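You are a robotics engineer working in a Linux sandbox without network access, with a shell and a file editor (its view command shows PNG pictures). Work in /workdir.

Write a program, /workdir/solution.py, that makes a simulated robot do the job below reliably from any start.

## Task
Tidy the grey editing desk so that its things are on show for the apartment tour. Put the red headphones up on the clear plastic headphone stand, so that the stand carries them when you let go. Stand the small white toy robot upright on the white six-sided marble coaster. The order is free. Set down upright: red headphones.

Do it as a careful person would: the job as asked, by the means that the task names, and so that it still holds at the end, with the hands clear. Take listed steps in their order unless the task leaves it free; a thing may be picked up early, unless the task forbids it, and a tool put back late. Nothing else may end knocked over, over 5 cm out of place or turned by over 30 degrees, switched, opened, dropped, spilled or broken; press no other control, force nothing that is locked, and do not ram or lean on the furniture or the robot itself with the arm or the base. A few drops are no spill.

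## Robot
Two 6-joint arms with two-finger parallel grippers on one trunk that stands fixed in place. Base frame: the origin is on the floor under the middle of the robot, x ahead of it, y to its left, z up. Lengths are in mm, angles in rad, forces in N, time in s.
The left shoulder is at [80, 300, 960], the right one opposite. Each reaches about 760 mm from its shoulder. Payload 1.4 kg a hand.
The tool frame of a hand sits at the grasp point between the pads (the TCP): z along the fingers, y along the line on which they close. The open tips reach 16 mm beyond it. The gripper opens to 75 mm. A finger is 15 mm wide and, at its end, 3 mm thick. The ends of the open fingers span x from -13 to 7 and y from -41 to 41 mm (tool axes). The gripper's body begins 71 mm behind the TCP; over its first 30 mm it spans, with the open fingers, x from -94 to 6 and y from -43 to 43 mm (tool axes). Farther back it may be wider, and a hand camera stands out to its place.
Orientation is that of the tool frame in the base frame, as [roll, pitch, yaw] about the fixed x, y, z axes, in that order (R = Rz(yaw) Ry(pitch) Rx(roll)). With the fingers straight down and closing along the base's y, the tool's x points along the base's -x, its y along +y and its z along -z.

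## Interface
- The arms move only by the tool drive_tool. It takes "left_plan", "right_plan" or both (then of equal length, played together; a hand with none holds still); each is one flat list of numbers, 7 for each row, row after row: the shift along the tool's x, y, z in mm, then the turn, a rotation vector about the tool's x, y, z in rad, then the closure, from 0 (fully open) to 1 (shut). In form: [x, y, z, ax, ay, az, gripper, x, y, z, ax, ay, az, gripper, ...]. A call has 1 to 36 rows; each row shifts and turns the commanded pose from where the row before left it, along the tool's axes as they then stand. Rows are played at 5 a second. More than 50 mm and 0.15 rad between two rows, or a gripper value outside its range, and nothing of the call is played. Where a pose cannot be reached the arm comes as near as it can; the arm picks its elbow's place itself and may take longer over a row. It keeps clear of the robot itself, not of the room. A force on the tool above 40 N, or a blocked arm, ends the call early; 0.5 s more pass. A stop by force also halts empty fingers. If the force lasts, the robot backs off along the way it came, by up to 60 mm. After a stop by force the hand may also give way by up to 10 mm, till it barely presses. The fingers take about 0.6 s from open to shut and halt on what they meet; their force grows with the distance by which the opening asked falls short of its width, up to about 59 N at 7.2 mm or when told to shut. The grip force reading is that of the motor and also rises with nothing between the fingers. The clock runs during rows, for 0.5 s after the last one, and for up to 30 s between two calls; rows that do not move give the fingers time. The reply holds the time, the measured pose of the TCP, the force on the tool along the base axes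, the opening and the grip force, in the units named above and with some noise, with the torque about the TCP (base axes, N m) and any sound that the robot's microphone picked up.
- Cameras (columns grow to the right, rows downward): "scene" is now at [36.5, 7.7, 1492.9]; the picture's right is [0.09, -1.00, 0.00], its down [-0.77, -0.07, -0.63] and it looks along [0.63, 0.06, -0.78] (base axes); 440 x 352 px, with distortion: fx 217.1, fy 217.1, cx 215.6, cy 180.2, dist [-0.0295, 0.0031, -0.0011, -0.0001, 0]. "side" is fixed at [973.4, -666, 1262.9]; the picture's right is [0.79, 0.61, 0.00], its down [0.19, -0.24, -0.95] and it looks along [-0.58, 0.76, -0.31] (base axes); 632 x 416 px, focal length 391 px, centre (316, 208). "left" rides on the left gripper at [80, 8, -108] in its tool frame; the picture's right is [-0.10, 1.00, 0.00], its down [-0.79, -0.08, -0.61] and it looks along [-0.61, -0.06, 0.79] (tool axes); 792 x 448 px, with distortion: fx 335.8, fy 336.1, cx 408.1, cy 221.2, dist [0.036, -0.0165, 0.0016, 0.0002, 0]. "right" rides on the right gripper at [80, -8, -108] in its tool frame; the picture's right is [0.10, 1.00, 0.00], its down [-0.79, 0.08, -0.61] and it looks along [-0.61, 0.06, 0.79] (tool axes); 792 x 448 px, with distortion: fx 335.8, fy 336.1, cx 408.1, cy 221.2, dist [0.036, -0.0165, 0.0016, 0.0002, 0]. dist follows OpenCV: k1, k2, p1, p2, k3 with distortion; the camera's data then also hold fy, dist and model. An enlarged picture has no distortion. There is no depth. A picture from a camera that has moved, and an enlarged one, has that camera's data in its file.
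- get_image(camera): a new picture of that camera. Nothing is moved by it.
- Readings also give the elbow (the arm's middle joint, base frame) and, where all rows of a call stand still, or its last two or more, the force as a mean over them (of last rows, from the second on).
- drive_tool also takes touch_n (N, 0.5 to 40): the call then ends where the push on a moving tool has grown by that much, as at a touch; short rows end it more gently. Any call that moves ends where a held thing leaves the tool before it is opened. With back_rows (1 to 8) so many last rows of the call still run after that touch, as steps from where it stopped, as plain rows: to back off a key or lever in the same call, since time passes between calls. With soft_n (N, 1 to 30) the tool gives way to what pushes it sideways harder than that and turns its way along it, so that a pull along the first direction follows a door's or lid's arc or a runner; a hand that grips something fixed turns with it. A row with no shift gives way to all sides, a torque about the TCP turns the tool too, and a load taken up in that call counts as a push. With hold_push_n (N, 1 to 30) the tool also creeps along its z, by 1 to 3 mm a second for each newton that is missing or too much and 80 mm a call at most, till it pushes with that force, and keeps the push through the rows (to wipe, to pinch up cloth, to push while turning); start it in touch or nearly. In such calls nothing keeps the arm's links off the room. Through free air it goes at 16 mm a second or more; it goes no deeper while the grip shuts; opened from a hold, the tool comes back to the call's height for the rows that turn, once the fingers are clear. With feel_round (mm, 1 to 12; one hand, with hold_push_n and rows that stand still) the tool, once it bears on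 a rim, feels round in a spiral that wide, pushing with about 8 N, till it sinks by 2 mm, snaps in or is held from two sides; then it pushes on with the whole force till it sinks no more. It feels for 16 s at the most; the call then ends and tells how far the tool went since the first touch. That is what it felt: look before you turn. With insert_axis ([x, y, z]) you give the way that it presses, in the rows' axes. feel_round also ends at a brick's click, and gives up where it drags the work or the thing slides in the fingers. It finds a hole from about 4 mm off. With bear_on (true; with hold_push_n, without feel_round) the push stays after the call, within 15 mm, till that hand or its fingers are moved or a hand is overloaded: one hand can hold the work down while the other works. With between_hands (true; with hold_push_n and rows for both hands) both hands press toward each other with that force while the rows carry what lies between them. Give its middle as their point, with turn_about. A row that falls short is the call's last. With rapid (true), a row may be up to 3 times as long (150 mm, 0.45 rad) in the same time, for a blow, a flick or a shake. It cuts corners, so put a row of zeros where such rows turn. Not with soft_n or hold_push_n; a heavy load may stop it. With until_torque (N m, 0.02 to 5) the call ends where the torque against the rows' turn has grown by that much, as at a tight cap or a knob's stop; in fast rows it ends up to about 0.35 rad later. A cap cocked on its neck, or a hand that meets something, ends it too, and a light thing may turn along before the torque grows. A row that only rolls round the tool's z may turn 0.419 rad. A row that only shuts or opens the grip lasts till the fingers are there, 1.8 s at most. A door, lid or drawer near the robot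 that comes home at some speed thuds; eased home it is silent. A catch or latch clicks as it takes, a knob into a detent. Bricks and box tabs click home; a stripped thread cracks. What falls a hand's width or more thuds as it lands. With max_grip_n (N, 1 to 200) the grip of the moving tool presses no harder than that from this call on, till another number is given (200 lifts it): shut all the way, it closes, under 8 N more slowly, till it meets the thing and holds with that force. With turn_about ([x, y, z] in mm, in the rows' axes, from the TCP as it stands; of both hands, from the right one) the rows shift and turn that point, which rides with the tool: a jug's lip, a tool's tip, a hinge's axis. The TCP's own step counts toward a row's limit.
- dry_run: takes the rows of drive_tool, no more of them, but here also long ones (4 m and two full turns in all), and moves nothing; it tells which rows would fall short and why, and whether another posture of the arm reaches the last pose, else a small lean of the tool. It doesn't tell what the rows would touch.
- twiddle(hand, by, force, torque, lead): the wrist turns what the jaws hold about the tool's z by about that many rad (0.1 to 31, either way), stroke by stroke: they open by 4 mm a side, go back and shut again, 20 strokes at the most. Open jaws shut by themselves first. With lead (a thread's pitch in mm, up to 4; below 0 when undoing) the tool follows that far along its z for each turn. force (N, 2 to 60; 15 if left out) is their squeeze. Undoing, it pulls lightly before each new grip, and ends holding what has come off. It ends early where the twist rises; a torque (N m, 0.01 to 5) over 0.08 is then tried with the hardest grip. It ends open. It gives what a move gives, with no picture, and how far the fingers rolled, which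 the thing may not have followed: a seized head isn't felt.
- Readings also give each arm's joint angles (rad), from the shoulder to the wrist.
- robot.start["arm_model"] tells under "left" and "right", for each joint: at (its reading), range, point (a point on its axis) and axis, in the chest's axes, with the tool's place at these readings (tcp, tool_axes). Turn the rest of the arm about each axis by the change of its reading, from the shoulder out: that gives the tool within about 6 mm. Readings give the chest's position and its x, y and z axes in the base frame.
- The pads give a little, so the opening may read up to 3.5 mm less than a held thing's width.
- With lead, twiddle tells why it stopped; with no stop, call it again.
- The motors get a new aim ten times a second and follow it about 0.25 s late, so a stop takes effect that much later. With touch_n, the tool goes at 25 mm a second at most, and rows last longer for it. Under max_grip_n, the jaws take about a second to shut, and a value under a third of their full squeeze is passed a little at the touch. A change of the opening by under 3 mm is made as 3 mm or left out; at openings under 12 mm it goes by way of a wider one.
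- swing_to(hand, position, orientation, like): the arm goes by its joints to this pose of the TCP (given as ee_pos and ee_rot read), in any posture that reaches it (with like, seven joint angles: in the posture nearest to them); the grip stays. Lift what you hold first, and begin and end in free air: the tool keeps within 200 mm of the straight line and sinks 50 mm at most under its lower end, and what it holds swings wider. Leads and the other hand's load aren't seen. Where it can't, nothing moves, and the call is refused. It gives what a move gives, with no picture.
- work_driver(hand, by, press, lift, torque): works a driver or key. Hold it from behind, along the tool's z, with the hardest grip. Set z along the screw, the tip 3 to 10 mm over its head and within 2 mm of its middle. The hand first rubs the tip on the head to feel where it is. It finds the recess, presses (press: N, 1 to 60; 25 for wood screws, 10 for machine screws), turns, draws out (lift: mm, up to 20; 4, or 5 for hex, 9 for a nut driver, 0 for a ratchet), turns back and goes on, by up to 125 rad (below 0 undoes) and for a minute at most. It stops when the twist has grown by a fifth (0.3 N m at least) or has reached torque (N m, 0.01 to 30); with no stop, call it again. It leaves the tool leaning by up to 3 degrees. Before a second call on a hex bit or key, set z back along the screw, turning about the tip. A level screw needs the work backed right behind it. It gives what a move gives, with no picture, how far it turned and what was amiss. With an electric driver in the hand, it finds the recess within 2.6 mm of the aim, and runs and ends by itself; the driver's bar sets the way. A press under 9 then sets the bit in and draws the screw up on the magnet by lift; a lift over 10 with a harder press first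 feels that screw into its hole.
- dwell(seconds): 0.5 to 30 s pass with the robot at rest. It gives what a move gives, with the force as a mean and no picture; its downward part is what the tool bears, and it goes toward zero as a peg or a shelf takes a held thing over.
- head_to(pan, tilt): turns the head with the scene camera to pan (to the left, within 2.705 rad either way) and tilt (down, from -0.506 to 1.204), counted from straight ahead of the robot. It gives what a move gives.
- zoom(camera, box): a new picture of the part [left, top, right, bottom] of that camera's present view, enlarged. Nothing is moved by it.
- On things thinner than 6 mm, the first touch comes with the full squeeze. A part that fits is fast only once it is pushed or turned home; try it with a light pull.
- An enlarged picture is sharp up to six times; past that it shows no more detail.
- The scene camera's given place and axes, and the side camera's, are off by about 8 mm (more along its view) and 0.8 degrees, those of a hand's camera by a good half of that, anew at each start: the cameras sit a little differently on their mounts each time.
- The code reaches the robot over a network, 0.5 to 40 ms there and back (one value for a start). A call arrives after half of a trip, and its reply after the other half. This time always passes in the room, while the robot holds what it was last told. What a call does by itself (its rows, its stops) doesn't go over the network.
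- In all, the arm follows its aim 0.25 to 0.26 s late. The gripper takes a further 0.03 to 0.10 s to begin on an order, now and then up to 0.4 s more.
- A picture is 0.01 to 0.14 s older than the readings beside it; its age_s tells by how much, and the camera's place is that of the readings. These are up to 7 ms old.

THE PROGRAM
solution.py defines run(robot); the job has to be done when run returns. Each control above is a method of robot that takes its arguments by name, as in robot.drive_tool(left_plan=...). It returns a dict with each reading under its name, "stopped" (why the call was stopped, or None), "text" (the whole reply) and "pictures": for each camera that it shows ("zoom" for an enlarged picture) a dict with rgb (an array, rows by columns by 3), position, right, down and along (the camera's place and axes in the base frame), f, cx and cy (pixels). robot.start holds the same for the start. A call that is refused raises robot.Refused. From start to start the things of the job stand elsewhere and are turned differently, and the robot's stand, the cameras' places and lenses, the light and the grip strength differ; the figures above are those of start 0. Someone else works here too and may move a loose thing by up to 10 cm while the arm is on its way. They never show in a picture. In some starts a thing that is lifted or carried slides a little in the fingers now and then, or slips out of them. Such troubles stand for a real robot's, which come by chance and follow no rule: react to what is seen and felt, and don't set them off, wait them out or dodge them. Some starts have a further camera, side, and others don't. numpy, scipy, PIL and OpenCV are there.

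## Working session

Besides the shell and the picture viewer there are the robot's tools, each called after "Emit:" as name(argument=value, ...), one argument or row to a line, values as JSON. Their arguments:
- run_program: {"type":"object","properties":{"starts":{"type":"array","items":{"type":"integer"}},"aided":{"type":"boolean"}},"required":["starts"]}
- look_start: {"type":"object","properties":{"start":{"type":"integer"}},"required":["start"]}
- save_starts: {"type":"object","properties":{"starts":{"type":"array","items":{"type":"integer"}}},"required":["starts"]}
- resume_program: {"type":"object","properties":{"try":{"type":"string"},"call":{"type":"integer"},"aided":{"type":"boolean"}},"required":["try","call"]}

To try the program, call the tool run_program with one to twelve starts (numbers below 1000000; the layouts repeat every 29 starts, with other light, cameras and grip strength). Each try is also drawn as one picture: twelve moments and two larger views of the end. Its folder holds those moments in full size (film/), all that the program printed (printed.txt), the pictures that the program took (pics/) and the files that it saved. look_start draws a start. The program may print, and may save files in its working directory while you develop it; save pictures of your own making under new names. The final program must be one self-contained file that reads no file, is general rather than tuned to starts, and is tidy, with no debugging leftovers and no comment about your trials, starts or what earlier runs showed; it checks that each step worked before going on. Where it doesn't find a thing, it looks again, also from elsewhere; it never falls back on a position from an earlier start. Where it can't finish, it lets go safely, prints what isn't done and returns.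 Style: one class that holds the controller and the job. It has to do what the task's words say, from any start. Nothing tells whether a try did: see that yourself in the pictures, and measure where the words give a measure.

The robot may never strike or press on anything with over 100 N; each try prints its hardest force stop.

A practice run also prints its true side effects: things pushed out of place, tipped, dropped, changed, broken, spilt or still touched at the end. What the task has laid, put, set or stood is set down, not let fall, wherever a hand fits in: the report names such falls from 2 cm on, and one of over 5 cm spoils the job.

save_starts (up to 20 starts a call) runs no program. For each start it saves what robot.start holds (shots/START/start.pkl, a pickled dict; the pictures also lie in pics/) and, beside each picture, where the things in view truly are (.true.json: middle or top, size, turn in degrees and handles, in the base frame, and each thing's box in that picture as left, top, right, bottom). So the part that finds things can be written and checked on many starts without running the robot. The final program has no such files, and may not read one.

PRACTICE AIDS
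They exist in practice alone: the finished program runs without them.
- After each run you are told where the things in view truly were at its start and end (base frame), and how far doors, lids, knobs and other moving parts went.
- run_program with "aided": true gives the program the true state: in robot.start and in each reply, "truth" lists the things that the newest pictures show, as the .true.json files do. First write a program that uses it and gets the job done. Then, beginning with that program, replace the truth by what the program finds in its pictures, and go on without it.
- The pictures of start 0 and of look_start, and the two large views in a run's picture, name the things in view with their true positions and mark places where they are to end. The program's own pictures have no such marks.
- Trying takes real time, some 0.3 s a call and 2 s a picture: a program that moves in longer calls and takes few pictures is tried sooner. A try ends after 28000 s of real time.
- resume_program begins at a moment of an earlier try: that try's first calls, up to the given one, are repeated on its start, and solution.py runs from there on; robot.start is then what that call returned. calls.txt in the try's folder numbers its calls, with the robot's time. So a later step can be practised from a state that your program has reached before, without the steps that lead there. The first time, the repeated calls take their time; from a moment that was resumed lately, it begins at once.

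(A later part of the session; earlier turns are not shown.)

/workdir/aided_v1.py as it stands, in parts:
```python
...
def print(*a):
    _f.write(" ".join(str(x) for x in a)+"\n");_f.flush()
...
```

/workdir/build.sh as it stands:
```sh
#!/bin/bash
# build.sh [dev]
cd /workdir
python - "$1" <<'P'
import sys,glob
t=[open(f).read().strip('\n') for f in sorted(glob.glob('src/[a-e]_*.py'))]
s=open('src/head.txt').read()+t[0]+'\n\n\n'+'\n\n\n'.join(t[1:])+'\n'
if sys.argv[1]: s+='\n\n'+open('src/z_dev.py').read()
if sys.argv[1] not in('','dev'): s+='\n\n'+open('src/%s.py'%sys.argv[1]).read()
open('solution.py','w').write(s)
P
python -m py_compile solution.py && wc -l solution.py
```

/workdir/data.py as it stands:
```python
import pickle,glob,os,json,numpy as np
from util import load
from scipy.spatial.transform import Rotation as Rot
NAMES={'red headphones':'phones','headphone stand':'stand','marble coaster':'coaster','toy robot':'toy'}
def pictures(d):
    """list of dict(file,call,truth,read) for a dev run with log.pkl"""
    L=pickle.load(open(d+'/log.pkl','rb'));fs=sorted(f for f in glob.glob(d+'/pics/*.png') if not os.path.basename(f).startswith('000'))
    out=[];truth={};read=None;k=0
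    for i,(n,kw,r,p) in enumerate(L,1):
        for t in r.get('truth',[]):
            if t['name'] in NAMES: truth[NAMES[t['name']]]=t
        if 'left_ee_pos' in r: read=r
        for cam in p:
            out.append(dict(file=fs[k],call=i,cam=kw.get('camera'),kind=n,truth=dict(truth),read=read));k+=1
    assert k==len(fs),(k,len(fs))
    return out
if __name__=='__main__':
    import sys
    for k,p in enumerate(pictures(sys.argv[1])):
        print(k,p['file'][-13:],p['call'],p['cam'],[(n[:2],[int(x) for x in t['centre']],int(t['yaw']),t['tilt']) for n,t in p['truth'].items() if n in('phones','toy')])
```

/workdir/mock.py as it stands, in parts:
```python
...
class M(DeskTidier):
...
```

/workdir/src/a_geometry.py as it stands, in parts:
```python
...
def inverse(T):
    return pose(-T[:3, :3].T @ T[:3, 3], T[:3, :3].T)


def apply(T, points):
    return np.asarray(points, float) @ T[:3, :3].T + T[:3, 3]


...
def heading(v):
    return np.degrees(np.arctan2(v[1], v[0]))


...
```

```bash
cd /workdir; cat src/c_vision.py; cat src/z_dev.py; cat src/inject.py; cat src/droptest.py; cat mc2.py; cat ed.py
```

```text
# ---------------------------------------------------------------- seeing
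# How each look stands out from what lies beside it, in (brightness, redness, blueness):
# the weights of a step of known sign and those of a step of either sign. Where two looks
# meet, the later one in this table decides.
LOOKS = {
    "plain": ((0, 0, 0), (1, 2, 0)),
    "white": ((0, 0, 0), (1, 1, 0)),
    "band": ((-0.2, 1, 0), (0.8, 1.5, 0)),
    "shell": ((0, 2, 0), (0.5, 0, 0)),
    "clear": ((0.3, 4, 0), (0.6, 0, 0)),
    "bright": ((1, 0, 0), (0, 0, 0)),
    "black": ((-1, 0, 0), (0, 0, 0)),
    "slate": ((-0.6, -2, 0), (0.3, 0, 0)),
    "cushion": ((0, 1.5, 0), (0, 0, 0)),
    "recess": ((0, 0, 0), (1, 0, 0)),
}
SIGNED, EITHER = np.array(list(LOOKS.values()), np.float32).transpose(1, 0, 2)
RANK = {look: rank for rank, look in enumerate(LOOKS)}
CONTRAST = 0.08


def as_view(picture):
    """A picture without distortion, in brightness and colour channels, with its camera."""
    rgb, f = picture["rgb"], picture["f"]
    centre = np.array([picture["cx"], picture["cy"]]) - 0.5
    if picture.get("dist") is not None:
        lens = np.array([[f, 0, centre[0]], [0, picture.get("fy", f), centre[1]], [0, 0, 1]])
        ideal = np.array([[f, 0, centre[0]], [0, f, centre[1]], [0, 0, 1]])
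        maps = cv2.initUndistortRectifyMap(lens, np.array(picture["dist"], float), None, ideal,
                                           rgb.shape[1::-1], cv2.CV_32FC1)
        rgb = cv2.remap(rgb, *maps, cv2.INTER_LINEAR, borderMode=cv2.BORDER_REPLICATE)
    r, g, b = cv2.split(np.log(cv2.GaussianBlur(rgb.astype(np.float32), (0, 0), 0.7) + 25))
    axes = np.array([picture[k] for k in ("right", "down", "along")], float).T
    return {"image": cv2.merge([(r + g + b) / 3, r - g, b - g]), "f": f, "centre": centre,
            "camera": pose(picture["position"], Rotation.from_matrix(axes).as_matrix()),
            "open": np.ones(rgb.shape[:2], np.uint8)}


def project(view, T, points):
    q = apply(inverse(view["camera"]) @ T, points)
    return view["centre"] + view["f"] * q[..., :2] / np.maximum(q[..., 2:], 1.0)


def covered(view, shape, T, margin):
    """The view with what this shape may hide left out; the margin is in pixels."""
    mask = view["open"].copy()
    for points, *_ in shape:
        if apply(inverse(view["camera"]) @ T, points)[:, 2].min() > 5:
            hull = cv2.convexHull(project(view, T, points).round().astype(np.int32))
            cv2.fillConvexPoly(mask, hull, 0)
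            cv2.polylines(mask, [hull], True, 0, int(2 * margin + 1))
    return dict(view, open=mask)


def in_sight(view, pixels):
    u, v = np.moveaxis(pixels.round().astype(int), -1, 0)
    rows, columns = view["open"].shape
    inside = (u > 2) & (v > 2) & (u < columns - 3) & (v < rows - 3)
    return inside & (view["open"][v.clip(0, rows - 1), u.clip(0, columns - 1)] > 0)


def first_met(shape, T, view, pixels, boxes):
    """For each pixel the number of the part that its ray meets first, or -1."""
    camera = inverse(T) @ view["camera"]
    rays = np.c_[(pixels - view["centre"]) / view["f"], np.ones(len(pixels))] @ camera[:3, :3].T
    depth, met = np.full(len(rays), np.inf), np.full(len(rays), -1)
    for number, ((_, planes, *_), (low, high)) in enumerate(zip(shape, boxes)):
        near = np.flatnonzero(((pixels >= low) & (pixels <= high)).all(1))
        slope = rays[near] @ planes[:, :3].T + 1e-12
        reach = -(planes[:, :3] @ camera[:3, 3] + planes[:, 3]) / slope
        enter = np.where(slope < 0, reach, 0).max(1)
        hit = (enter < np.where(slope > 0, reach, np.inf).min(1)) & (enter < depth[near])
        depth[near[hit]], met[near[hit]] = enter[hit], number
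    return met


def outline(shape, T, view, count):
    """About so many points on the edges that a shape shows: their places on it, their
    normals in the picture and the ranks of the looks that tell them."""
    sides, boxes = [], []
    for number, (points, *_) in enumerate(shape):
        pixels = project(view, T, points)
        boxes.append((pixels.min(0), pixels.max(0)))
        a = cv2.convexHull(pixels.astype(np.float32), returnPoints=False)[:, 0]
        b = np.roll(a, -1)
        sides.append(np.c_[points[a], points[b], pixels[b] - pixels[a], np.full(len(a), number)])
    sides = np.concatenate(sides)
    length = np.linalg.norm(sides[:, 6:8], axis=1) + 1e-9
    ends = np.cumsum(length)
    along = (np.arange(2 * count) + 0.5) * ends[-1] / (2 * count)
    side = np.searchsorted(ends, along)
    share = ((ends[side] - along) / length[side])[:, None]
    places = share * sides[side, :3] + (1 - share) * sides[side, 3:6]
    normals = sides[side][:, [7, 6]] * (1, -1) / length[side, None]
    pixels = project(view, T, places)
    probes = np.r_[pixels - 0.3 * normals, pixels + 1.5 * normals]
    inner, outer = first_met(shape, T, view, probes, boxes).reshape(2, -1)
    groups = np.array([p[3] for p in shape] + [None], object)
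    ranks = np.array([RANK[p[2]] for p in shape] + [-1])
    shown = (inner == sides[side, 8]) & (groups[inner] != groups[outer])
    normals[ranks[outer] > ranks[inner]] *= -1
    return places[shown], normals[shown], np.maximum(ranks[inner], ranks[outer])[shown]


def strength(step, signed, either):
    return np.maximum(0, (step * signed).sum(-1) + np.sqrt(((step * either) ** 2).sum(-1)))


def edges_across(view, pixels, normals, ranks, reach):
    """The edges met along each normal: how far out they lie and how sure they are."""
    out = np.arange(-reach - 2, reach + 3)
    line = pixels[:, None] + out[:, None] * normals[:, None]
    beside = (normals[:, ::-1] * (1, -1))[:, None]
    profile = sum(cv2.remap(view["image"], (line + k * beside).astype(np.float32), None,
                            cv2.INTER_LINEAR, borderMode=cv2.BORDER_REPLICATE)
                  for k in (-2.4, -1.2, 0, 1.2, 2.4)) / 5
    step = strength(profile[:, :-2] - profile[:, 2:], SIGNED[ranks, None], EITHER[ranks, None])
    before, peak, after = step[:, :-2], step[:, 1:-1], step[:, 2:]
    is_peak = (peak > before) & (peak >= after) & in_sight(view, line[:, 2:-2])
    fine = 0.5 * (after - before) / np.maximum(2 * peak - before - after, 1e-6)
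    sure = peak ** 2 / (peak ** 2 + CONTRAST ** 2) * np.sqrt(peak / (peak.max(1)[:, None] + 1e-6))
    return out[2:-2] + fine * is_peak, sure * is_peak


def leverage(view, T, places, normals):
    """How many pixels each edge point moves along its normal for a small move of the shape."""
    q = apply(inverse(view["camera"]) @ T, places)
    way = np.c_[normals, -(normals * q[:, :2]).sum(1) / q[:, 2]] * view["f"] / q[:, 2:]
    way = way @ view["camera"][:3, :3].T
    return np.c_[way, np.cross(places @ T[:3, :3].T, way)]


def fit(shape, start, view, spread, reach=10, expected=None, count=300):
    """Moves a shape till its edges lie on those of the picture. The spread (x, y, z in mm, then
    degrees about them) tells how far it may be from the expected pose. Gives the pose and the
    share of its edges that are borne out."""
    T, expected = start, start if expected is None else expected
    stiffness = np.diag(1 / np.r_[spread[:3], np.radians(spread[3:])] ** 2)
    for width in [reach * 0.65 ** k for k in range(12) if reach * 0.65 ** k > 2.2] + [2.0, 2.0]:
        places, normals, ranks = outline(shape, T, view, count)
        pixels = project(view, T, places)
        seen = in_sight(view, pixels)
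        if seen.sum() < 15:
            return T, 0.0
        out, sure = edges_across(view, pixels[seen], normals[seen], ranks[seen], int(1.5 * width + 1))
        lever = leverage(view, T, places[seen], normals[seen])
        step, blur = np.zeros(6), 0.6 * width
        for _ in range(5):
            match = sure * np.exp(-0.5 * ((out - (lever @ step)[:, None]) / blur) ** 2)
            total = match.sum(1) + 1e-9
            weight = total / (total + 0.3) / blur ** 2 * 100 / len(places)
            step = np.linalg.solve((lever.T * weight) @ lever + stiffness,
                                   lever.T @ (weight * (match * out).sum(1) / total)
                                   + stiffness @ difference(expected, T))
        T = moved(T, step)
    return T, float(match.max(1).sum() / (seen.sum() + 0.15 * (~seen).sum() + 5))


def reduced(view, factor):
    size = dict(dsize=None, fx=1 / factor, fy=1 / factor)
    return dict(view, image=cv2.resize(view["image"], interpolation=cv2.INTER_AREA, **size),
                open=cv2.resize(view["open"], interpolation=cv2.INTER_NEAREST, **size),
                f=view["f"] / factor, centre=(view["centre"] + 0.5) / factor - 0.5)


def edge_maps(view, rank):
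    """For 16 directions of the normal, how sure each pixel is to lie near such an edge."""
    across, down = (cv2.Sobel(view["image"], cv2.CV_32F, *d) / -4 for d in ((1, 0), (0, 1)))
    ways = ring(0, X[:2], Y[:2]).astype(np.float32)
    step = np.array([strength(c * across + s * down, SIGNED[rank], EITHER[rank]) for c, s in ways])
    sure = step ** 2 / (step ** 2 + 2 * CONTRAST ** 2) * (step > 0.9 * step.max(0))
    near = (cv2.GaussianBlur(cv2.dilate(m, np.ones((3, 3))), (0, 0), 0.8) for m in sure)
    return np.array([np.pad(np.where(view["open"], m - 0.6 * cv2.blur(m, (15, 15)), 0.1), 1)
                     for m in near])


def search(shape, view, guesses, spread, factor=2, tries=6, count=100):
    """Tries each guess, a pose with an array of shifts, then fits the most promising ones.
    Gives the best pose and the share of its edges that are borne out."""
    small, maps, found = reduced(view, factor), {}, []
    to_camera, (rows, columns) = inverse(view["camera"]), small["open"].shape
    left, top = (small["centre"] + 1.5).astype(np.float32)
    for T, shifts in guesses:
        if not len(shifts):
            continue
        places, normals, ranks = outline(shape, shifted(T, shifts.mean(0)), small, count)
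        ways = np.round(np.arctan2(normals[:, 1], normals[:, 0]) * 8 / np.pi).astype(int) % 16
        x, y, z = (apply(to_camera @ T, places).astype(np.float32).T[:, :, None]
                   + (shifts @ to_camera[:3, :3].T).astype(np.float32).T[:, None])
        scale = np.float32(small["f"]) / np.maximum(z, 1)
        u = np.clip(x * scale + left, 0, columns + 1).astype(np.int32)
        v = np.clip(y * scale + top, 0, rows + 1).astype(np.int32)
        cells = (ways[:, None] * (rows + 2) + v) * (columns + 2) + u
        score = np.zeros(len(shifts))
        for rank in np.unique(ranks):
            if rank not in maps:
                maps[rank] = edge_maps(small, rank)
            score += maps[rank].take(cells[ranks == rank]).sum(0) / len(ranks)
        found.append((score.max(), shifted(T, shifts[score.argmax()])))
    found.sort(key=lambda entry: -entry[0])
    fits = [fit(shape, T, view, spread, 3.5 * factor, count=3 * count) for _, T in found[:tries]]
    return max(fits, key=lambda entry: entry[1], default=(None, 0.0))


def lattice(a, b, radius, step):
    """Shifts over a disc that is spanned by the directions a and b."""
    i, j = np.mgrid[-radius:radius + 1e-6:step, -radius:radius + 1e-6:step].reshape(2, -1, 1)
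    return (i * a + j * b)[np.hypot(i, j)[:, 0] <= radius + 0.3 * step]
# ======== development only
import pickle, time, traceback
np.set_printoptions(precision=1, suppress=True, linewidth=220)
_f = open("dev.txt", "w"); _log = []; _truth = {}; _depth = [0]
_N = {'red headphones': 'headphones', 'headphone stand': 'stand', 'marble coaster': 'coaster', 'toy robot': 'toy'}
def _p(*a):
    _f.write("%3d " % len(_log) + "  " * _depth[0] + " ".join(str(x) for x in a) + "\n"); _f.flush()
def _s(T):
    if T is None: return "None"
    return "%s yaw %d tilt %.1f" % (T[:3, 3], heading(T[:3, 0]), tilt(T))
def _t(name):
    t = _truth.get(name)
    return "" if t is None else " TRUE %s yaw %d tilt %d" % (np.array(t['centre']), t['yaw'], t['tilt'])
_call = DeskTidier.call
def call(self, control, **k):
    r = _call(self, control, **k)
    _log.append((control, k, {a: b for a, b in r.items() if a != 'pictures'}, list(r.get('pictures', {}))))
    for t in r.get('truth', []):
        if t['name'] in _N: _truth[_N[t['name']]] = t
    extra = [l for l in r['text'].split('\n') if not l.startswith(('left_', 'right_', 'chest', 'head', 'time', 'truth', 'left joints', 'right joints'))]
    if control == 'drive_tool':
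        h = 'left' if 'left_plan' in k else 'right'
        _p("drive", h, len(k[h + '_plan']) // 7, "t=%.0f" % r['time_s'], self.tool(h)[:3, 3], "F", r[h + '_ft_force'], "gap", r[h + '_finger_gap'],
           ("load " + _s(self.load()) + _t(self.held)) if self.held else "", ("!!! %s" % extra) if extra else "")
    return r
DeskTidier.call = call
_search = search
def search(shape, view, guesses, *a, **k):
    t = time.process_time(); T, s = _search(shape, view, guesses, *a, **k)
    name = next((n for n in SHAPES if SHAPES[n] is shape), 'room' if shape is FURNITURE else 'fingers')
    _p("search", name, len(guesses), "%.2f" % s, _s(T), _t(name), "%.1fs" % (time.process_time() - t))
    return T, s
def _wrap(name, after=None):
    f = getattr(DeskTidier, name)
    def g(self, *a, **k):
        _p(name, *[x for x in a if isinstance(x, (str, int, float, bool))]); _depth[0] += 1
        try: r = f(self, *a, **k)
        except RuntimeError as e:
            _depth[0] -= 1; _p("XX", name, e); raise
        _depth[0] -= 1
        if after: _p("->", after(self, r, *a))
        return r
    setattr(DeskTidier, name, g)
for _n in "survey pick draw_clear lower let_go hang set_down put_aside clear_hands locate travel give_up".split(): _wrap(_n)
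_wrap("confirm", lambda s, r, name, *a: "%s %s %s%s" % (r, name, _s(s.things.get(name)), _t(name)))
_wrap("sight", lambda s, r, h, name, *a: "%s bias %s lean %s mount %.2f" % (_s(s.things[name]), s.bias, np.degrees(Rotation.from_matrix(s.lean[h][:3, :3]).as_rotvec()), s.mounts[h][1]))
_wrap("plan", lambda s, r, name: "%s g%d stop %s" % (r[0], [i for i, x in enumerate(GRASPS[name]) if x[1] is r[1]][0], _s(r[3])))
_wrap("carry", lambda s, r, *a: _s(r))
_wrap("watch", lambda s, r: "%.1f" % r)
_wrap("is_on_base", lambda s, r, name, T: "%s off %s" % (r, (apply(T, CROWN) - CROWN - HUNG * Z if name == "headphones" else T[:3, 3] - STOOD * Z) - s.things[BASES[name]][:3, 3]))
def run(robot):
    t = time.process_time()
    try: DeskTidier(robot).work()
    except Exception:
        _p(traceback.format_exc()); print(traceback.format_exc()[-600:])
    finally:
        pickle.dump(_log, open('log.pkl', 'wb')); print("calls", len(_log), "cpu %.0f" % (time.process_time() - t))
# ======== fault injection (development only)
import zlib
_WHAT, _ROWS, _STOP = "toy", (1, 16), False
_call2 = DeskTidier.call
_st = {"rows": 0, "at": None}
def call2(self, control, **k):
    if _st["at"] is None:
        rng = np.random.default_rng(zlib.crc32(self.robot.start["text"].encode())); _st["at"] = int(rng.integers(*_ROWS))
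    if control == "drive_tool" and self.held == _WHAT and _st["rows"] >= 0:
        key = self.hand + "_plan"; rows = np.array(k[key]).reshape(-1, 7)
        i = _st["at"] + 7 - _st["rows"]; _st["rows"] += len(rows)
        if i < len(rows):
            rows[max(i, 0):max(i, 0) + 3, 6] = 1 - (self.gap(self.hand) + 6) / 75
            rows = np.r_[rows[:max(i, 0) + 3], [[0, 0, 0, 0, 0, 0, rows[max(i, 0), 6]]] * 2, [[0, 0, 0, 0, 0, 0, 1]] * 3]
            _st["rows"] = -1; at = self.load()[:3, 3]
            r = _call2(self, control, **{key: rows.ravel().tolist()})
            self.aim[self.hand] = self.read(self.hand); at = self.load()[:3, 3]
            _call2(self, "get_image", camera="scene")
            print("INJECTED at", apply(inverse(self.room), at), "->", apply(inverse(self.room), _truth[_WHAT]["centre"]), _truth[_WHAT]["tilt"])
            if _STOP: raise KeyboardInterrupt
            return dict(r, stopped="the held thing left the tool", text="the held thing left the tool") if self.gap(self.hand) < 25 else r
    return _call2(self, control, **k)
DeskTidier.call = call2
# drop the toy only, several heights
exec('# ======== fault injection (development only)\nimport zlib\n_WHAT, _ROWS, _STOP = "toy", (1, 16), False\n_call2 = DeskTidier.call\n_st = {"rows": 0, "at": None}\ndef call2(self, control, **k):\n    if _st["at"] is None:\n        rng = np.random.default_rng(zlib.crc32(self.robot.start["text"].encode())); _st["at"] = int(rng.integers(*_ROWS))\n    if control == "drive_tool" and self.held == _WHAT and _st["rows"] >= 0:\n        key = self.hand + "_plan"; rows = np.array(k[key]).reshape(-1, 7)\n        i = _st["at"] + 7 - _st["rows"]; _st["rows"] += len(rows)\n        if i < len(rows):\n            rows[max(i, 0):max(i, 0) + 3, 6] = 1 - (self.gap(self.hand)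 + 6) / 75\n            rows = np.r_[rows[:max(i, 0) + 3], [[0, 0, 0, 0, 0, 0, rows[max(i, 0), 6]]] * 2, [[0, 0, 0, 0, 0, 0, 1]] * 3]\n            _st["rows"] = -1; at = self.load()[:3, 3]\n            r = _call2(self, control, **{key: rows.ravel().tolist()})\n            self.aim[self.hand] = self.read(self.hand); at = self.load()[:3, 3]\n            _call2(self, "get_image", camera="scene")\n            print("INJECTED at", apply(inverse(self.room), at), "->", apply(inverse(self.room), _truth[_WHAT]["centre"]), _truth[_WHAT]["tilt"])\n            if _STOP: raise KeyboardInterrupt\n            return dict(r, stopped="the held thing left the tool", text="the held thing left the tool") if self.gap(self.hand) < 25 else r\n    return _call2(self, control, **k)\nDeskTidier.call = call2\n')
_STOP = True
BASES = {"toy": "coaster", "headphones": "stand"}
_run = run
def run(robot):
    try: _run(robot)
    except KeyboardInterrupt: pass
from mock import *
import collections
from multiprocessing import Pool
what=sys.argv[1];N_=int(sys.argv[2])
def one(seed):
    rng=np.random.default_rng(seed)
    while True:
        n=int(rng.integers(29));m=M(n)
        if what=='toy':m.things['headphones']=pose(m.things['stand'][:3,3]+HUNG*Z,turn(Z,80))
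        a,b=m.things[what][:3,3],m.things[BASES[what]][:3,3]
        p=a+rng.uniform(0,1)**2*(b-a)+rng.normal(0,110 if what=='toy' else 60,3)
        k=rng.choice([1,2,3,4],p=[.4,.4,.1,.1]) if what=='toy' else rng.integers(2)
        axes,height,_=RESTS[what][k if what=='toy' else 0]
        T=pose(m.grounded(what,p[None])[0]+height*Z,turn(Z,rng.uniform(0,360))@axes)
        P=apply(T,np.concatenate([p[0] for p in SHAPES[what]]));r=apply(inverse(m.room),P);c=apply(inverse(m.room),T[:3,3])
        if c[1]<DESK_FRONT+20 or c[0]>DESK_END-20 or c[1]>720:continue
        if c[2]>850 and (c[1]<RISER_FRONT+15 or c[0]>RISER_END-15):continue
        others=as_obstacles([(FURNITURE[1:]+FARTHER_FURNITURE,m.room)]+[(SHAPES[o],X_) for o,X_ in m.things.items() if o!=what])
        if clearance(np.c_[P+(0,0,5),np.zeros(len(P))],others)<0:continue
        break
    m.things[what]=T;t=time.time()
    try:m.job(what)
    except RuntimeError as e:m.out+=' !! %s'%e
    bad='!!' in m.out or 'NOGOAL' in m.out
    return c,apply(inverse(m.room),apply(T,40*Z)),k,bad,m.out,time.time()-t
with Pool(2) as pool:R_=pool.map(one,range(N_),1)
im=np.full((650,900,3),255,np.uint8);px=lambda p:(int(p[0]+100),int(800-p[1]))
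for pts,*_ in FURNITURE+FARTHER_FURNITURE:cv2.polylines(im,[cv2.convexHull(np.array([px(p) for p in pts]))],True,(150,150,150))
for c,h,k,bad,out,t in R_:
    col=(0,0,255) if bad and 'no hand' in out else (255,0,255) if bad else (0,160,255) if 'STOP' in out else (0,160,0)
    cv2.arrowedLine(im,px(2*c-h),px(h),col,1 if k>2 else 2,cv2.LINE_AA,tipLength=.25)
cv2.imwrite('v/cover.png',im)
print('bad',np.mean([r[3] for r in R_]),'stop',np.mean(['STOP' in r[4] for r in R_]),'time',np.mean([r[5] for r in R_]),max(r[5] for r in R_))
for i,r in enumerate(R_):
    if r[3] and 'no hand' not in r[4]:print(i,r[0],r[4][-200:])
class Ed:
    def __init__(s,p='/workdir/src/e_controller.py'):s.p=p;s.s=open(p).read()
    def rep(s,a,b):
        assert s.s.count(a)==1,(s.s.count(a),a)
        s.s=s.s.replace(a,b)
    def fn(s,name,text):
        import re
        m=re.search(r'^( *)def %s\(.*?(?=^\1def |^\1# ---|^def |^class |\Z)'%name,s.s,re.S|re.M);assert m,name
        tail=m.group(0)[len(m.group(0).rstrip('\n')):]
        s.s=s.s[:m.start()]+(text.strip('\n')+tail if text.strip() else '')+s.s[m.end():]
    def save(s):open(s.p,'w').write(s.s)
```

```bash
cd /workdir; ls runs | tail -50 | tr '\n' ' '; echo; ls runs/*011*24* 2>/dev/null | head -30; cat d.sh; cat summ2.py; cat mock.py; cat mc.py
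```

```text
004_start0 005_start9 006_start13 006_start9 007_start1 007_start10 007_start116 007_start14 007_start19 007_start22 007_start25 007_start3 007_start31 007_start47 007_start5 007_start8 008_start0 009_start3 009_start8 010_start1 010_start10 010_start14 010_start19 010_start22 010_start5 011_start1 011_start19 011_start22 011_start24 011_start25 011_start4 012_start24 013_start11 013_start12 013_start15 013_start16 013_start17 013_start18 013_start2 013_start20 013_start21 013_start23 013_start6 013_start7 014_start11 014_start12 014_start15 014_start2 014_start6 014_start7 
calls.txt
dev.txt
film
film.png
log.pkl
pics
printed.txt
solution.py
#!/bin/bash
# d.sh run from to
awk -v a=${2:-0} -v b=${3:-9999} '$1>=a && $1<=b' runs/$1/dev.txt | grep -v '^ *[0-9]* *\(confirm\|watch\|is_on_base\|locate\|clear_hands\)' | grep -v -- '-> True \(stand\|coaster\)' | sed 's/  */ /g; s/\[ /[/g' | cut -c1-${4:-200}
import sys,glob,re,collections
for d in sorted(glob.glob('runs/%s_start*'%sys.argv[1])):
    t=open(d+'/printed.txt').read();c=collections.Counter(l[:90] for l in t.split('\n') if l.startswith(('Setback','Not done')))
    s=''
    try:
        D=open(d+'/dev.txt').read().split('\n')
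        big=[(l.split()[0],l.split()[-1]) for l in D if re.match(r'^ *\d+ +-> [\d.]+$',l) and float(l.split()[-1])>9]
        s=str(big)+str([l.split('->')[1].split(' stop')[0] for l in D if re.search(r'-> (left|right) g',l)])
    except FileNotFoundError:pass
    print(d[5:],s,dict(c))
from dev import *
import sys,copy
N={'red headphones':'headphones','headphone stand':'stand','marble coaster':'coaster','toy robot':'toy'}
def layout(s):
    T={}
    for f in glob.glob(f'shots/{s}/pics/*.true.json'):
        for t in json.load(open(f))['things']:
            if t['name'] in N:T[N[t['name']]]=truthT(t)
    return T
class R:
    Refused=KeyError
    start=S0
class M(DeskTidier):
    def __init__(s,n):
        R.start=copy.copy(S0);super().__init__(R)
        s.things=layout(n);off=s.things['headphones'][:3,3]-(425,28,794)
        s.room=pose((off[0],off[1],0),turn(Z,-45));s.scene={'camera':pose((36,0,1493))}
        for h in SIDES:s.put(h,PARKS[h])
    def put(s,h,T):
        T=s.as_read(h,T);q=solve(s.arms[h],T,-.05);s.reading[h+'_ee_pos']=T[:3,3];s.reading[h+'_ee_rot']=Rotation.from_matrix(T[:3,:3]).as_euler('xyz')
        s.reading[h+'_joint angles']=np.insert(q,2,0)
    def go(s,h,T):
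        t=time.time();p=s.route(h,T);ob=s.obstacles(h)
        s.out+=' | %d/%d %.1fs'%(milestones(p)[-1],apart(p[0],p[-1]),time.time()-t)
        if s.held:s.out+=' top %d'%max((P@s.grip)[2,3] for P in p)
        s.put(h,T)
    def job(s,name):
        s.out=''
        for rnd in range(3):
            t=time.time();h,g,o,stop=s.plan(name)
            gi=[i for i,x in enumerate(GRASPS[name]) if x[1] is g][0]
            s.out+=' %s g%d %s%.1fs'%(h,gi,'STOP ' if stop is not None else '',time.time()-t)
            G=s.things[name]@g;s.go(h,s.approach(h,G)[0]);s.hand,s.held,s.grip=h,name,inverse(g);s.things.pop(name)
            s.reading[h+'_finger_gap']=o
            s.put(h,shifted(G,30*Z-10*G[:3,2]*(1,1,0)))
            c,goal=s.best_end(name,h,s.grip,o,s.ends(name,h,s.grip) if stop is None else [(0,stop)],s.obstacles(h))
            if goal is None: s.out+=' NOGOAL';return
            B=s.things[BASES[name]][:3,3]
            s.out+=' cost %.1f az %d off %d tilt %d'%(c,heading((goal@g)[:3,2]),np.linalg.norm((goal[:3,3]-B)[:2]),tilt(goal))
            s.go(h,s.hover(name,goal)@g);s.held=None;s.things[name]=goal;s.reading[h+'_finger_gap']=75
            s.put(h,goal@g@pose(-75*Z));s.go(h,s.as_seen(h,PARKS[h]))
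            if stop is None:return
if __name__=='__main__':
    for n in range(29):
        m=M(n)
        for name in BASES:
            try:m.job(name)
            except RuntimeError as e:m.out+=' !! %s'%e
            print(n,name[:3],m.out)
from mock import *
import collections
what=sys.argv[1];N_=int(sys.argv[2]);seed=int(sys.argv[3]) if len(sys.argv)>3 else 0
rng=np.random.default_rng(seed);res=collections.Counter()
def gi(name,g):return [i for i,x in enumerate(GRASPS[name]) if x[1] is g][0]
k=0
while k<N_:
    n=int(rng.integers(29));m=M(n);m.bias=rng.normal(0,1,3)*(12,5,4)
    d=np.zeros(3)
    if what!='none':
        a=rng.uniform(0,6.28);d=rng.uniform(40,100)*np.array([np.cos(a),np.sin(a),0]);T=m.things[what]
        T=shifted(turned(T,Z,rng.uniform(-20,20),T[:3,3]),d)
        T[2,3]=m.grounded(what,T[None,:3,3])[0,2]+RESTS[what][0][1]
        P=apply(T,np.concatenate([p[0] for p in SHAPES[what]]));r=apply(inverse(m.room),P)
        if r[:,1].min()<DESK_FRONT+5 or r[:,0].max()>DESK_END:continue
        others=as_obstacles([(FURNITURE[1:]+FARTHER_FURNITURE,m.room)]+[(SHAPES[o],X_) for o,X_ in m.things.items() if o!=what])
        if clearance(np.c_[P+(0,0,5),np.zeros(len(P))],others)<3:continue
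        if what=='toy' and (r[:,1].min()<RISER_FRONT):continue
        m.things[what]=T
    k+=1
    for name in BASES:
        if what!='none' and what not in(name,BASES[name]):
            m.things[name]=shifted(m.things[BASES[name]],(HUNG if name=='headphones' else STOOD)*Z);continue
        try:m.job(name)
        except RuntimeError as e:m.out+=' !! %s'%e
        bad='!!' in m.out or 'NOGOAL' in m.out
        res[name,'bad' if bad else ' '.join(w for w in m.out.split() if w in('left','right','STOP') or w[0]=='g')]+=1
        if bad:print(n,name,d[:2],'bias',m.bias,m.things.get(what,pose())[:3,3],m.out[-120:]);break
for k_,v in sorted(res.items()):print(k_,v)
```

```bash
cd /workdir; cat runs/011_start24/printed.txt | cut -c1-400 | head -40; ./d.sh 011_start24 0 9999 210 | grep -v "search\|travel" | tail -75 | head -70
```

```text
Setback: the left arm was stopped: stopped in row 8 (left hand): the held thing left the tool; the commanded pose is now the measured one.
Setback: the toy can't be made out in the hand.
Setback: the toy slipped out of the fingers.
Setback: the left arm was stopped: stopped in row 7 (left hand): the held thing left the tool; the commanded pose is now the measured one.
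Setback: the toy can't be made out in the hand.
Setback: the toy slipped out of the fingers.
Setback: no hand can take the toy to the coaster.
Setback: no hand can take the toy to the coaster.
Setback: no hand can take the toy to the coaster.
Setback: no hand can take the toy to the coaster.
Setback: no hand can take the toy to the coaster.
Setback: no hand can take the toy to the coaster.
Setback: no hand can take the toy to the coaster.
Setback: no hand can take the toy to the coaster.
Setback: no hand can take the toy to the coaster.
Setback: no hand can take the toy to the coaster.
Setback: no hand can take the toy to the coaster.
Setback: no hand can take the toy to the coaster.
Done: the headphones on the stand.
Not done: the toy on the coaster.
calls 180 cpu 46
128 plan toy
128 XX plan no hand can take the toy to the coaster
128 survey toy
131 -> True headphones [706.9 -199.1 906.4] yaw 71 tilt 0.4 TRUE [732. -193. 904.] yaw 71 tilt 0
132 -> True toy [522.9 209.4 781.1] yaw 55 tilt 91.2 TRUE [547. 215. 779.] yaw -125 tilt 86
132 -> False off [-119.4 260.8 -39. ]
132 plan toy
132 XX plan no hand can take the toy to the coaster
132 survey toy
135 -> True headphones [706.8 -199.1 906.4] yaw 71 tilt 0.4 TRUE [732. -193. 904.] yaw 71 tilt 0
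136 -> True toy [523.1 209.5 780.7] yaw 55 tilt 91.1 TRUE [547. 215. 779.] yaw -125 tilt 86
136 -> False off [-119.2 260.9 -39.3]
136 plan toy
136 XX plan no hand can take the toy to the coaster
136 survey toy
139 -> True headphones [707.2 -199.2 906.2] yaw 71 tilt 0.4 TRUE [732. -193. 904.] yaw 71 tilt 0
140 -> True toy [522.9 209.4 781. ] yaw 55 tilt 91.3 TRUE [547. 215. 779.] yaw -125 tilt 86
140 -> False off [-119.3 260.8 -39.2]
140 plan toy
140 XX plan no hand can take the toy to the coaster
140 survey toy
143 -> True headphones [706.9 -199.1 906.4] yaw 71 tilt 0.4 TRUE [732. -193. 904.] yaw 71 tilt 0
144 -> True toy [522.9 209.4 781. ] yaw 55 tilt 91.1 TRUE [547. 215. 779.] yaw -125 tilt 86
144 -> False off [-119.4 260.8 -39.1]
144 plan toy
144 XX plan no hand can take the toy to the coaster
144 survey toy
147 -> True headphones [706.8 -199.1 906.4] yaw 71 tilt 0.4 TRUE [732. -193. 904.] yaw 71 tilt 0
148 -> True toy [523.4 209.6 780.4] yaw 55 tilt 91.0 TRUE [547. 215. 779.] yaw -125 tilt 86
148 -> False off [-118.9 261. -39.8]
148 survey headphones
151 -> True headphones [706.9 -199.1 906.4] yaw 71 tilt 0.4 TRUE [732. -193. 904.] yaw 71 tilt 0
152 -> True toy [523. 209.4 780.9] yaw 55 tilt 91.2 TRUE [547. 215. 779.] yaw -125 tilt 86
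152 -> True off [0.5 1.4 1. ]
152 survey toy
155 -> True headphones [707. -199.1 906.3] yaw 71 tilt 0.4 TRUE [732. -193. 904.] yaw 71 tilt 0
156 -> True toy [523. 209.4 780.8] yaw 55 tilt 91.2 TRUE [547. 215. 779.] yaw -125 tilt 86
156 -> False off [-119.1 260.8 -39.5]
156 plan toy
156 XX plan no hand can take the toy to the coaster
156 survey toy
159 -> True headphones [706.9 -199.1 906.4] yaw 71 tilt 0.4 TRUE [732. -193. 904.] yaw 71 tilt 0
160 -> True toy [523. 209.5 780.8] yaw 55 tilt 91.2 TRUE [547. 215. 779.] yaw -125 tilt 86
160 -> False off [-119.3 260.9 -39.2]
160 plan toy
160 XX plan no hand can take the toy to the coaster
160 survey toy
163 -> True headphones [706.9 -199.1 906.4] yaw 71 tilt 0.4 TRUE [732. -193. 904.] yaw 71 tilt 0
164 -> True toy [522.8 209.4 781.1] yaw 55 tilt 91.2 TRUE [547. 215. 779.] yaw -125 tilt 86
164 -> False off [-119.4 260.8 -39. ]
164 plan toy
164 XX plan no hand can take the toy to the coaster
164 survey toy
167 -> True headphones [706.9 -199.1 906.3] yaw 71 tilt 0.4 TRUE [732. -193. 904.] yaw 71 tilt 0
168 -> True toy [523. 209.4 780.9] yaw 55 tilt 91.2 TRUE [547. 215. 779.] yaw -125 tilt 86
168 -> False off [-119.2 260.8 -39.3]
168 plan toy
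168 XX plan no hand can take the toy to the coaster
168 survey toy
171 -> True headphones [706.8 -199.1 906.5] yaw 71 tilt 0.4 TRUE [732. -193. 904.] yaw 71 tilt 0
172 -> True toy [522.9 209.4 781. ] yaw 55 tilt 91.1 TRUE [547. 215. 779.] yaw -125 tilt 86
172 -> False off [-119.4 260.8 -39.1]
172 plan toy
172 XX plan no hand can take the toy to the coaster
172 survey toy
175 -> True headphones [706.9 -199.1 906.4] yaw 71 tilt 0.3 TRUE [732. -193. 904.] yaw 71 tilt 0
176 -> True toy [523. 209.4 780.9] yaw 55 tilt 91.2 TRUE [547. 215. 779.] yaw -125 tilt 86
176 -> False off [-119.3 260.9 -39.2]
176 plan toy
176 XX plan no hand can take the toy to the coaster
```

View /workdir/runs/011_start24/film.png

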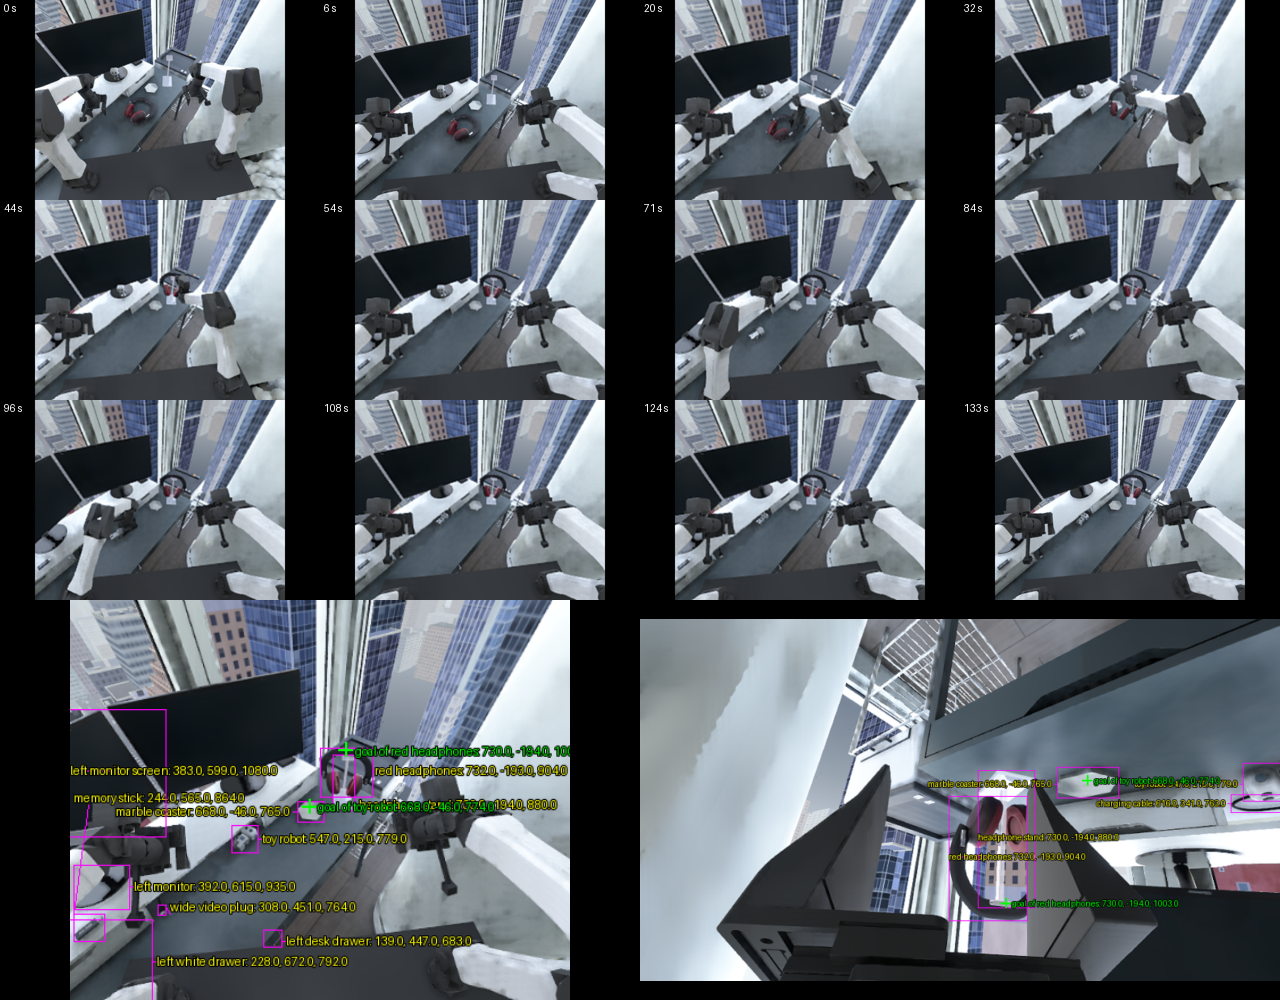

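```bash
cd /workdir; export OMP_NUM_THREADS=1 OPENBLAS_NUM_THREADS=1; ./build.sh dev; cat dev.py | head -40; time python mc2.py toy 200; python - <<'P'
from mock import *
for n in (0,1,2,3,4,5,6,7):
    m=M(n);print(n,{k:(apply(inverse(m.room),T[:3,3]).round(),round(heading(T[:3,0]))) for k,T in m.things.items()}, apply(inverse(m.room),[(80,300,960),(80,-300,960)]).round().tolist())
P
```

```text
1330 solution.py
import numpy as np,cv2,glob,pickle,json,time,os
for _f in sorted(glob.glob('/workdir/src/[a-e]_*.py')): exec(compile(open(_f).read(),_f,'exec'))
from util import load
from data import pictures
from mont import mont
np.set_printoptions(precision=1,suppress=True,linewidth=200)
def V(f):
    p=load(f);v=as_view(p);v['file']=f
    v['bgr']=np.clip(np.exp(np.dstack([v['image'][...,0]-(v['image'][...,1]+v['image'][...,2])/3+k for k in (v['image'][...,2],0,v['image'][...,1])]))-25,0,255).astype(np.uint8)
    return v
def truthT(t,sign=1): return pose(t['centre'],turn(Z,t['yaw'])@turn(X,sign*t['tilt']))
COL=[(255,255,255),(0,255,0),(0,255,0),(0,255,255),(0,255,0),(255,0,255),(0,0,255),(0,128,255),(255,255,0),(255,0,0)]
def draw(v,items,s=2,crop=True,size=None,count=400,gamma=0.8,text=None):
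    im=cv2.resize((255*(v['bgr']/255.)**gamma).astype(np.uint8),None,fx=s,fy=s,interpolation=cv2.INTER_CUBIC);allp=[]
    im[cv2.resize(v['open'],None,fx=s,fy=s,interpolation=cv2.INTER_NEAREST)==0,0]=160
    for shape,T in items:
        pl,n,r=outline(shape,T,v,count);px=(project(v,T,pl)+.5)*s-.5;allp.append(px)
        for q,k in zip(px,r):
            if np.abs(q).max()<1e4:cv2.circle(im,tuple(int(round(x*8)) for x in q),7,COL[k],-1,cv2.LINE_AA,3)
    if crop and allp and len(np.concatenate(allp)):
        q=np.concatenate(allp);c=(q.min(0)+q.max(0))/2;h=(q.max(0)-q.min(0)).max()/2+15*s
        a=np.maximum(c-h,0).astype(int);b=np.maximum(c+h,a+10).astype(int);cr=im[a[1]:b[1],a[0]:b[0]]
        if cr.size:im=cr
    if size:k=size/max(im.shape[:2]);im=cv2.resize(im,None,fx=k,fy=k,interpolation=cv2.INTER_AREA if k<1 else cv2.INTER_CUBIC)
    if text:cv2.putText(im,text,(3,14),0,0.45,(0,0,0),3);cv2.putText(im,text,(3,14),0,0.45,(0,255,255),1)
    return im
def dT(A,B):
    d=difference(A,B);d[3:]=np.degrees(d[3:]);return d
S0=pickle.load(open('/workdir/shots/0/start.pkl','rb'))
arms={h:as_arm(S0['arm_model'][h],pose(S0['chest position']),s) for h,s in(('left',1),('right',-1))}
def cov(v,read,m=3):
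    for h in arms:v=covered(v,arm_shape(arms[h],np.array(read[h+'_joint angles'])[JOINTS],tcp(dict(read=read),h),read[h+'_finger_gap']),pose(),m)
    return v
def tcp(q,h='right'):return pose(q['read'][h+'_ee_pos'],Rotation.from_euler('xyz',q['read'][h+'_ee_rot']).as_matrix())
GOOD=['runs/007_start%d'%n for n in(3,5,8,19,22,25,31,47,116)]
bad 0.47 stop 0.365 time 2.6839079415798186 10.995353698730469
0 {'headphones': (array([281., 320., 794.]), 45), 'stand': (array([636., 261., 880.]), -151), 'toy': (array([355., 598., 917.]), -93), 'coaster': (array([565., 418., 765.]), 142)} [[-156.0, 269.0, 960.0], [269.0, -156.0, 960.0]]
1 {'headphones': (array([281., 320., 794.]), 45), 'stand': (array([619., 265., 880.]), -68), 'toy': (array([355., 598., 917.]), -93), 'coaster': (array([457., 294., 765.]), 61)} [[-156.0, 219.0, 960.0], [269.0, -205.0, 960.0]]
2 {'headphones': (array([281., 320., 794.]), 45), 'stand': (array([689., 373., 880.]), -1), 'toy': (array([355., 598., 917.]), -93), 'coaster': (array([513., 403., 765.]), 26)} [[-156.0, 269.0, 960.0], [269.0, -156.0, 960.0]]
3 {'headphones': (array([281., 320., 794.]), 45), 'stand': (array([692., 380., 880.]), 108), 'toy': (array([356., 598., 917.]), -93), 'coaster': (array([525., 272., 765.]), 138)} [[-205.0, 269.0, 960.0], [219.0, -156.0, 960.0]]
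4 {'headphones': (array([281., 320., 794.]), 45), 'stand': (array([670., 236., 880.]), 105), 'toy': (array([355., 598., 917.]), -93), 'coaster': (array([503., 374., 765.]), -74)} [[-156.0, 219.0, 960.0], [269.0, -205.0, 960.0]]
5 {'headphones': (array([281., 320., 794.]), 45), 'stand': (array([687., 334., 880.]), 131), 'toy': (array([356., 599., 917.]), -93), 'coaster': (array([482., 298., 765.]), 119)} [[-205.0, 219.0, 960.0], [219.0, -205.0, 960.0]]
6 {'headphones': (array([281., 320., 794.]), 45), 'stand': (array([685., 291., 880.]), -18), 'toy': (array([355., 598., 917.]), -93), 'coaster': (array([518., 392., 765.]), 140)} [[-156.0, 269.0, 960.0], [269.0, -156.0, 960.0]]
7 {'headphones': (array([281., 320., 794.]), 45), 'stand': (array([646., 392., 880.]), -131), 'toy': (array([355., 598., 917.]), -93), 'coaster': (array([489., 318., 765.]), -101)} [[-156.0, 269.0, 960.0], [269.0, -156.0, 960.0]]
real	4m30.381s
user	8m54.145s
sys	0m0.564s
```

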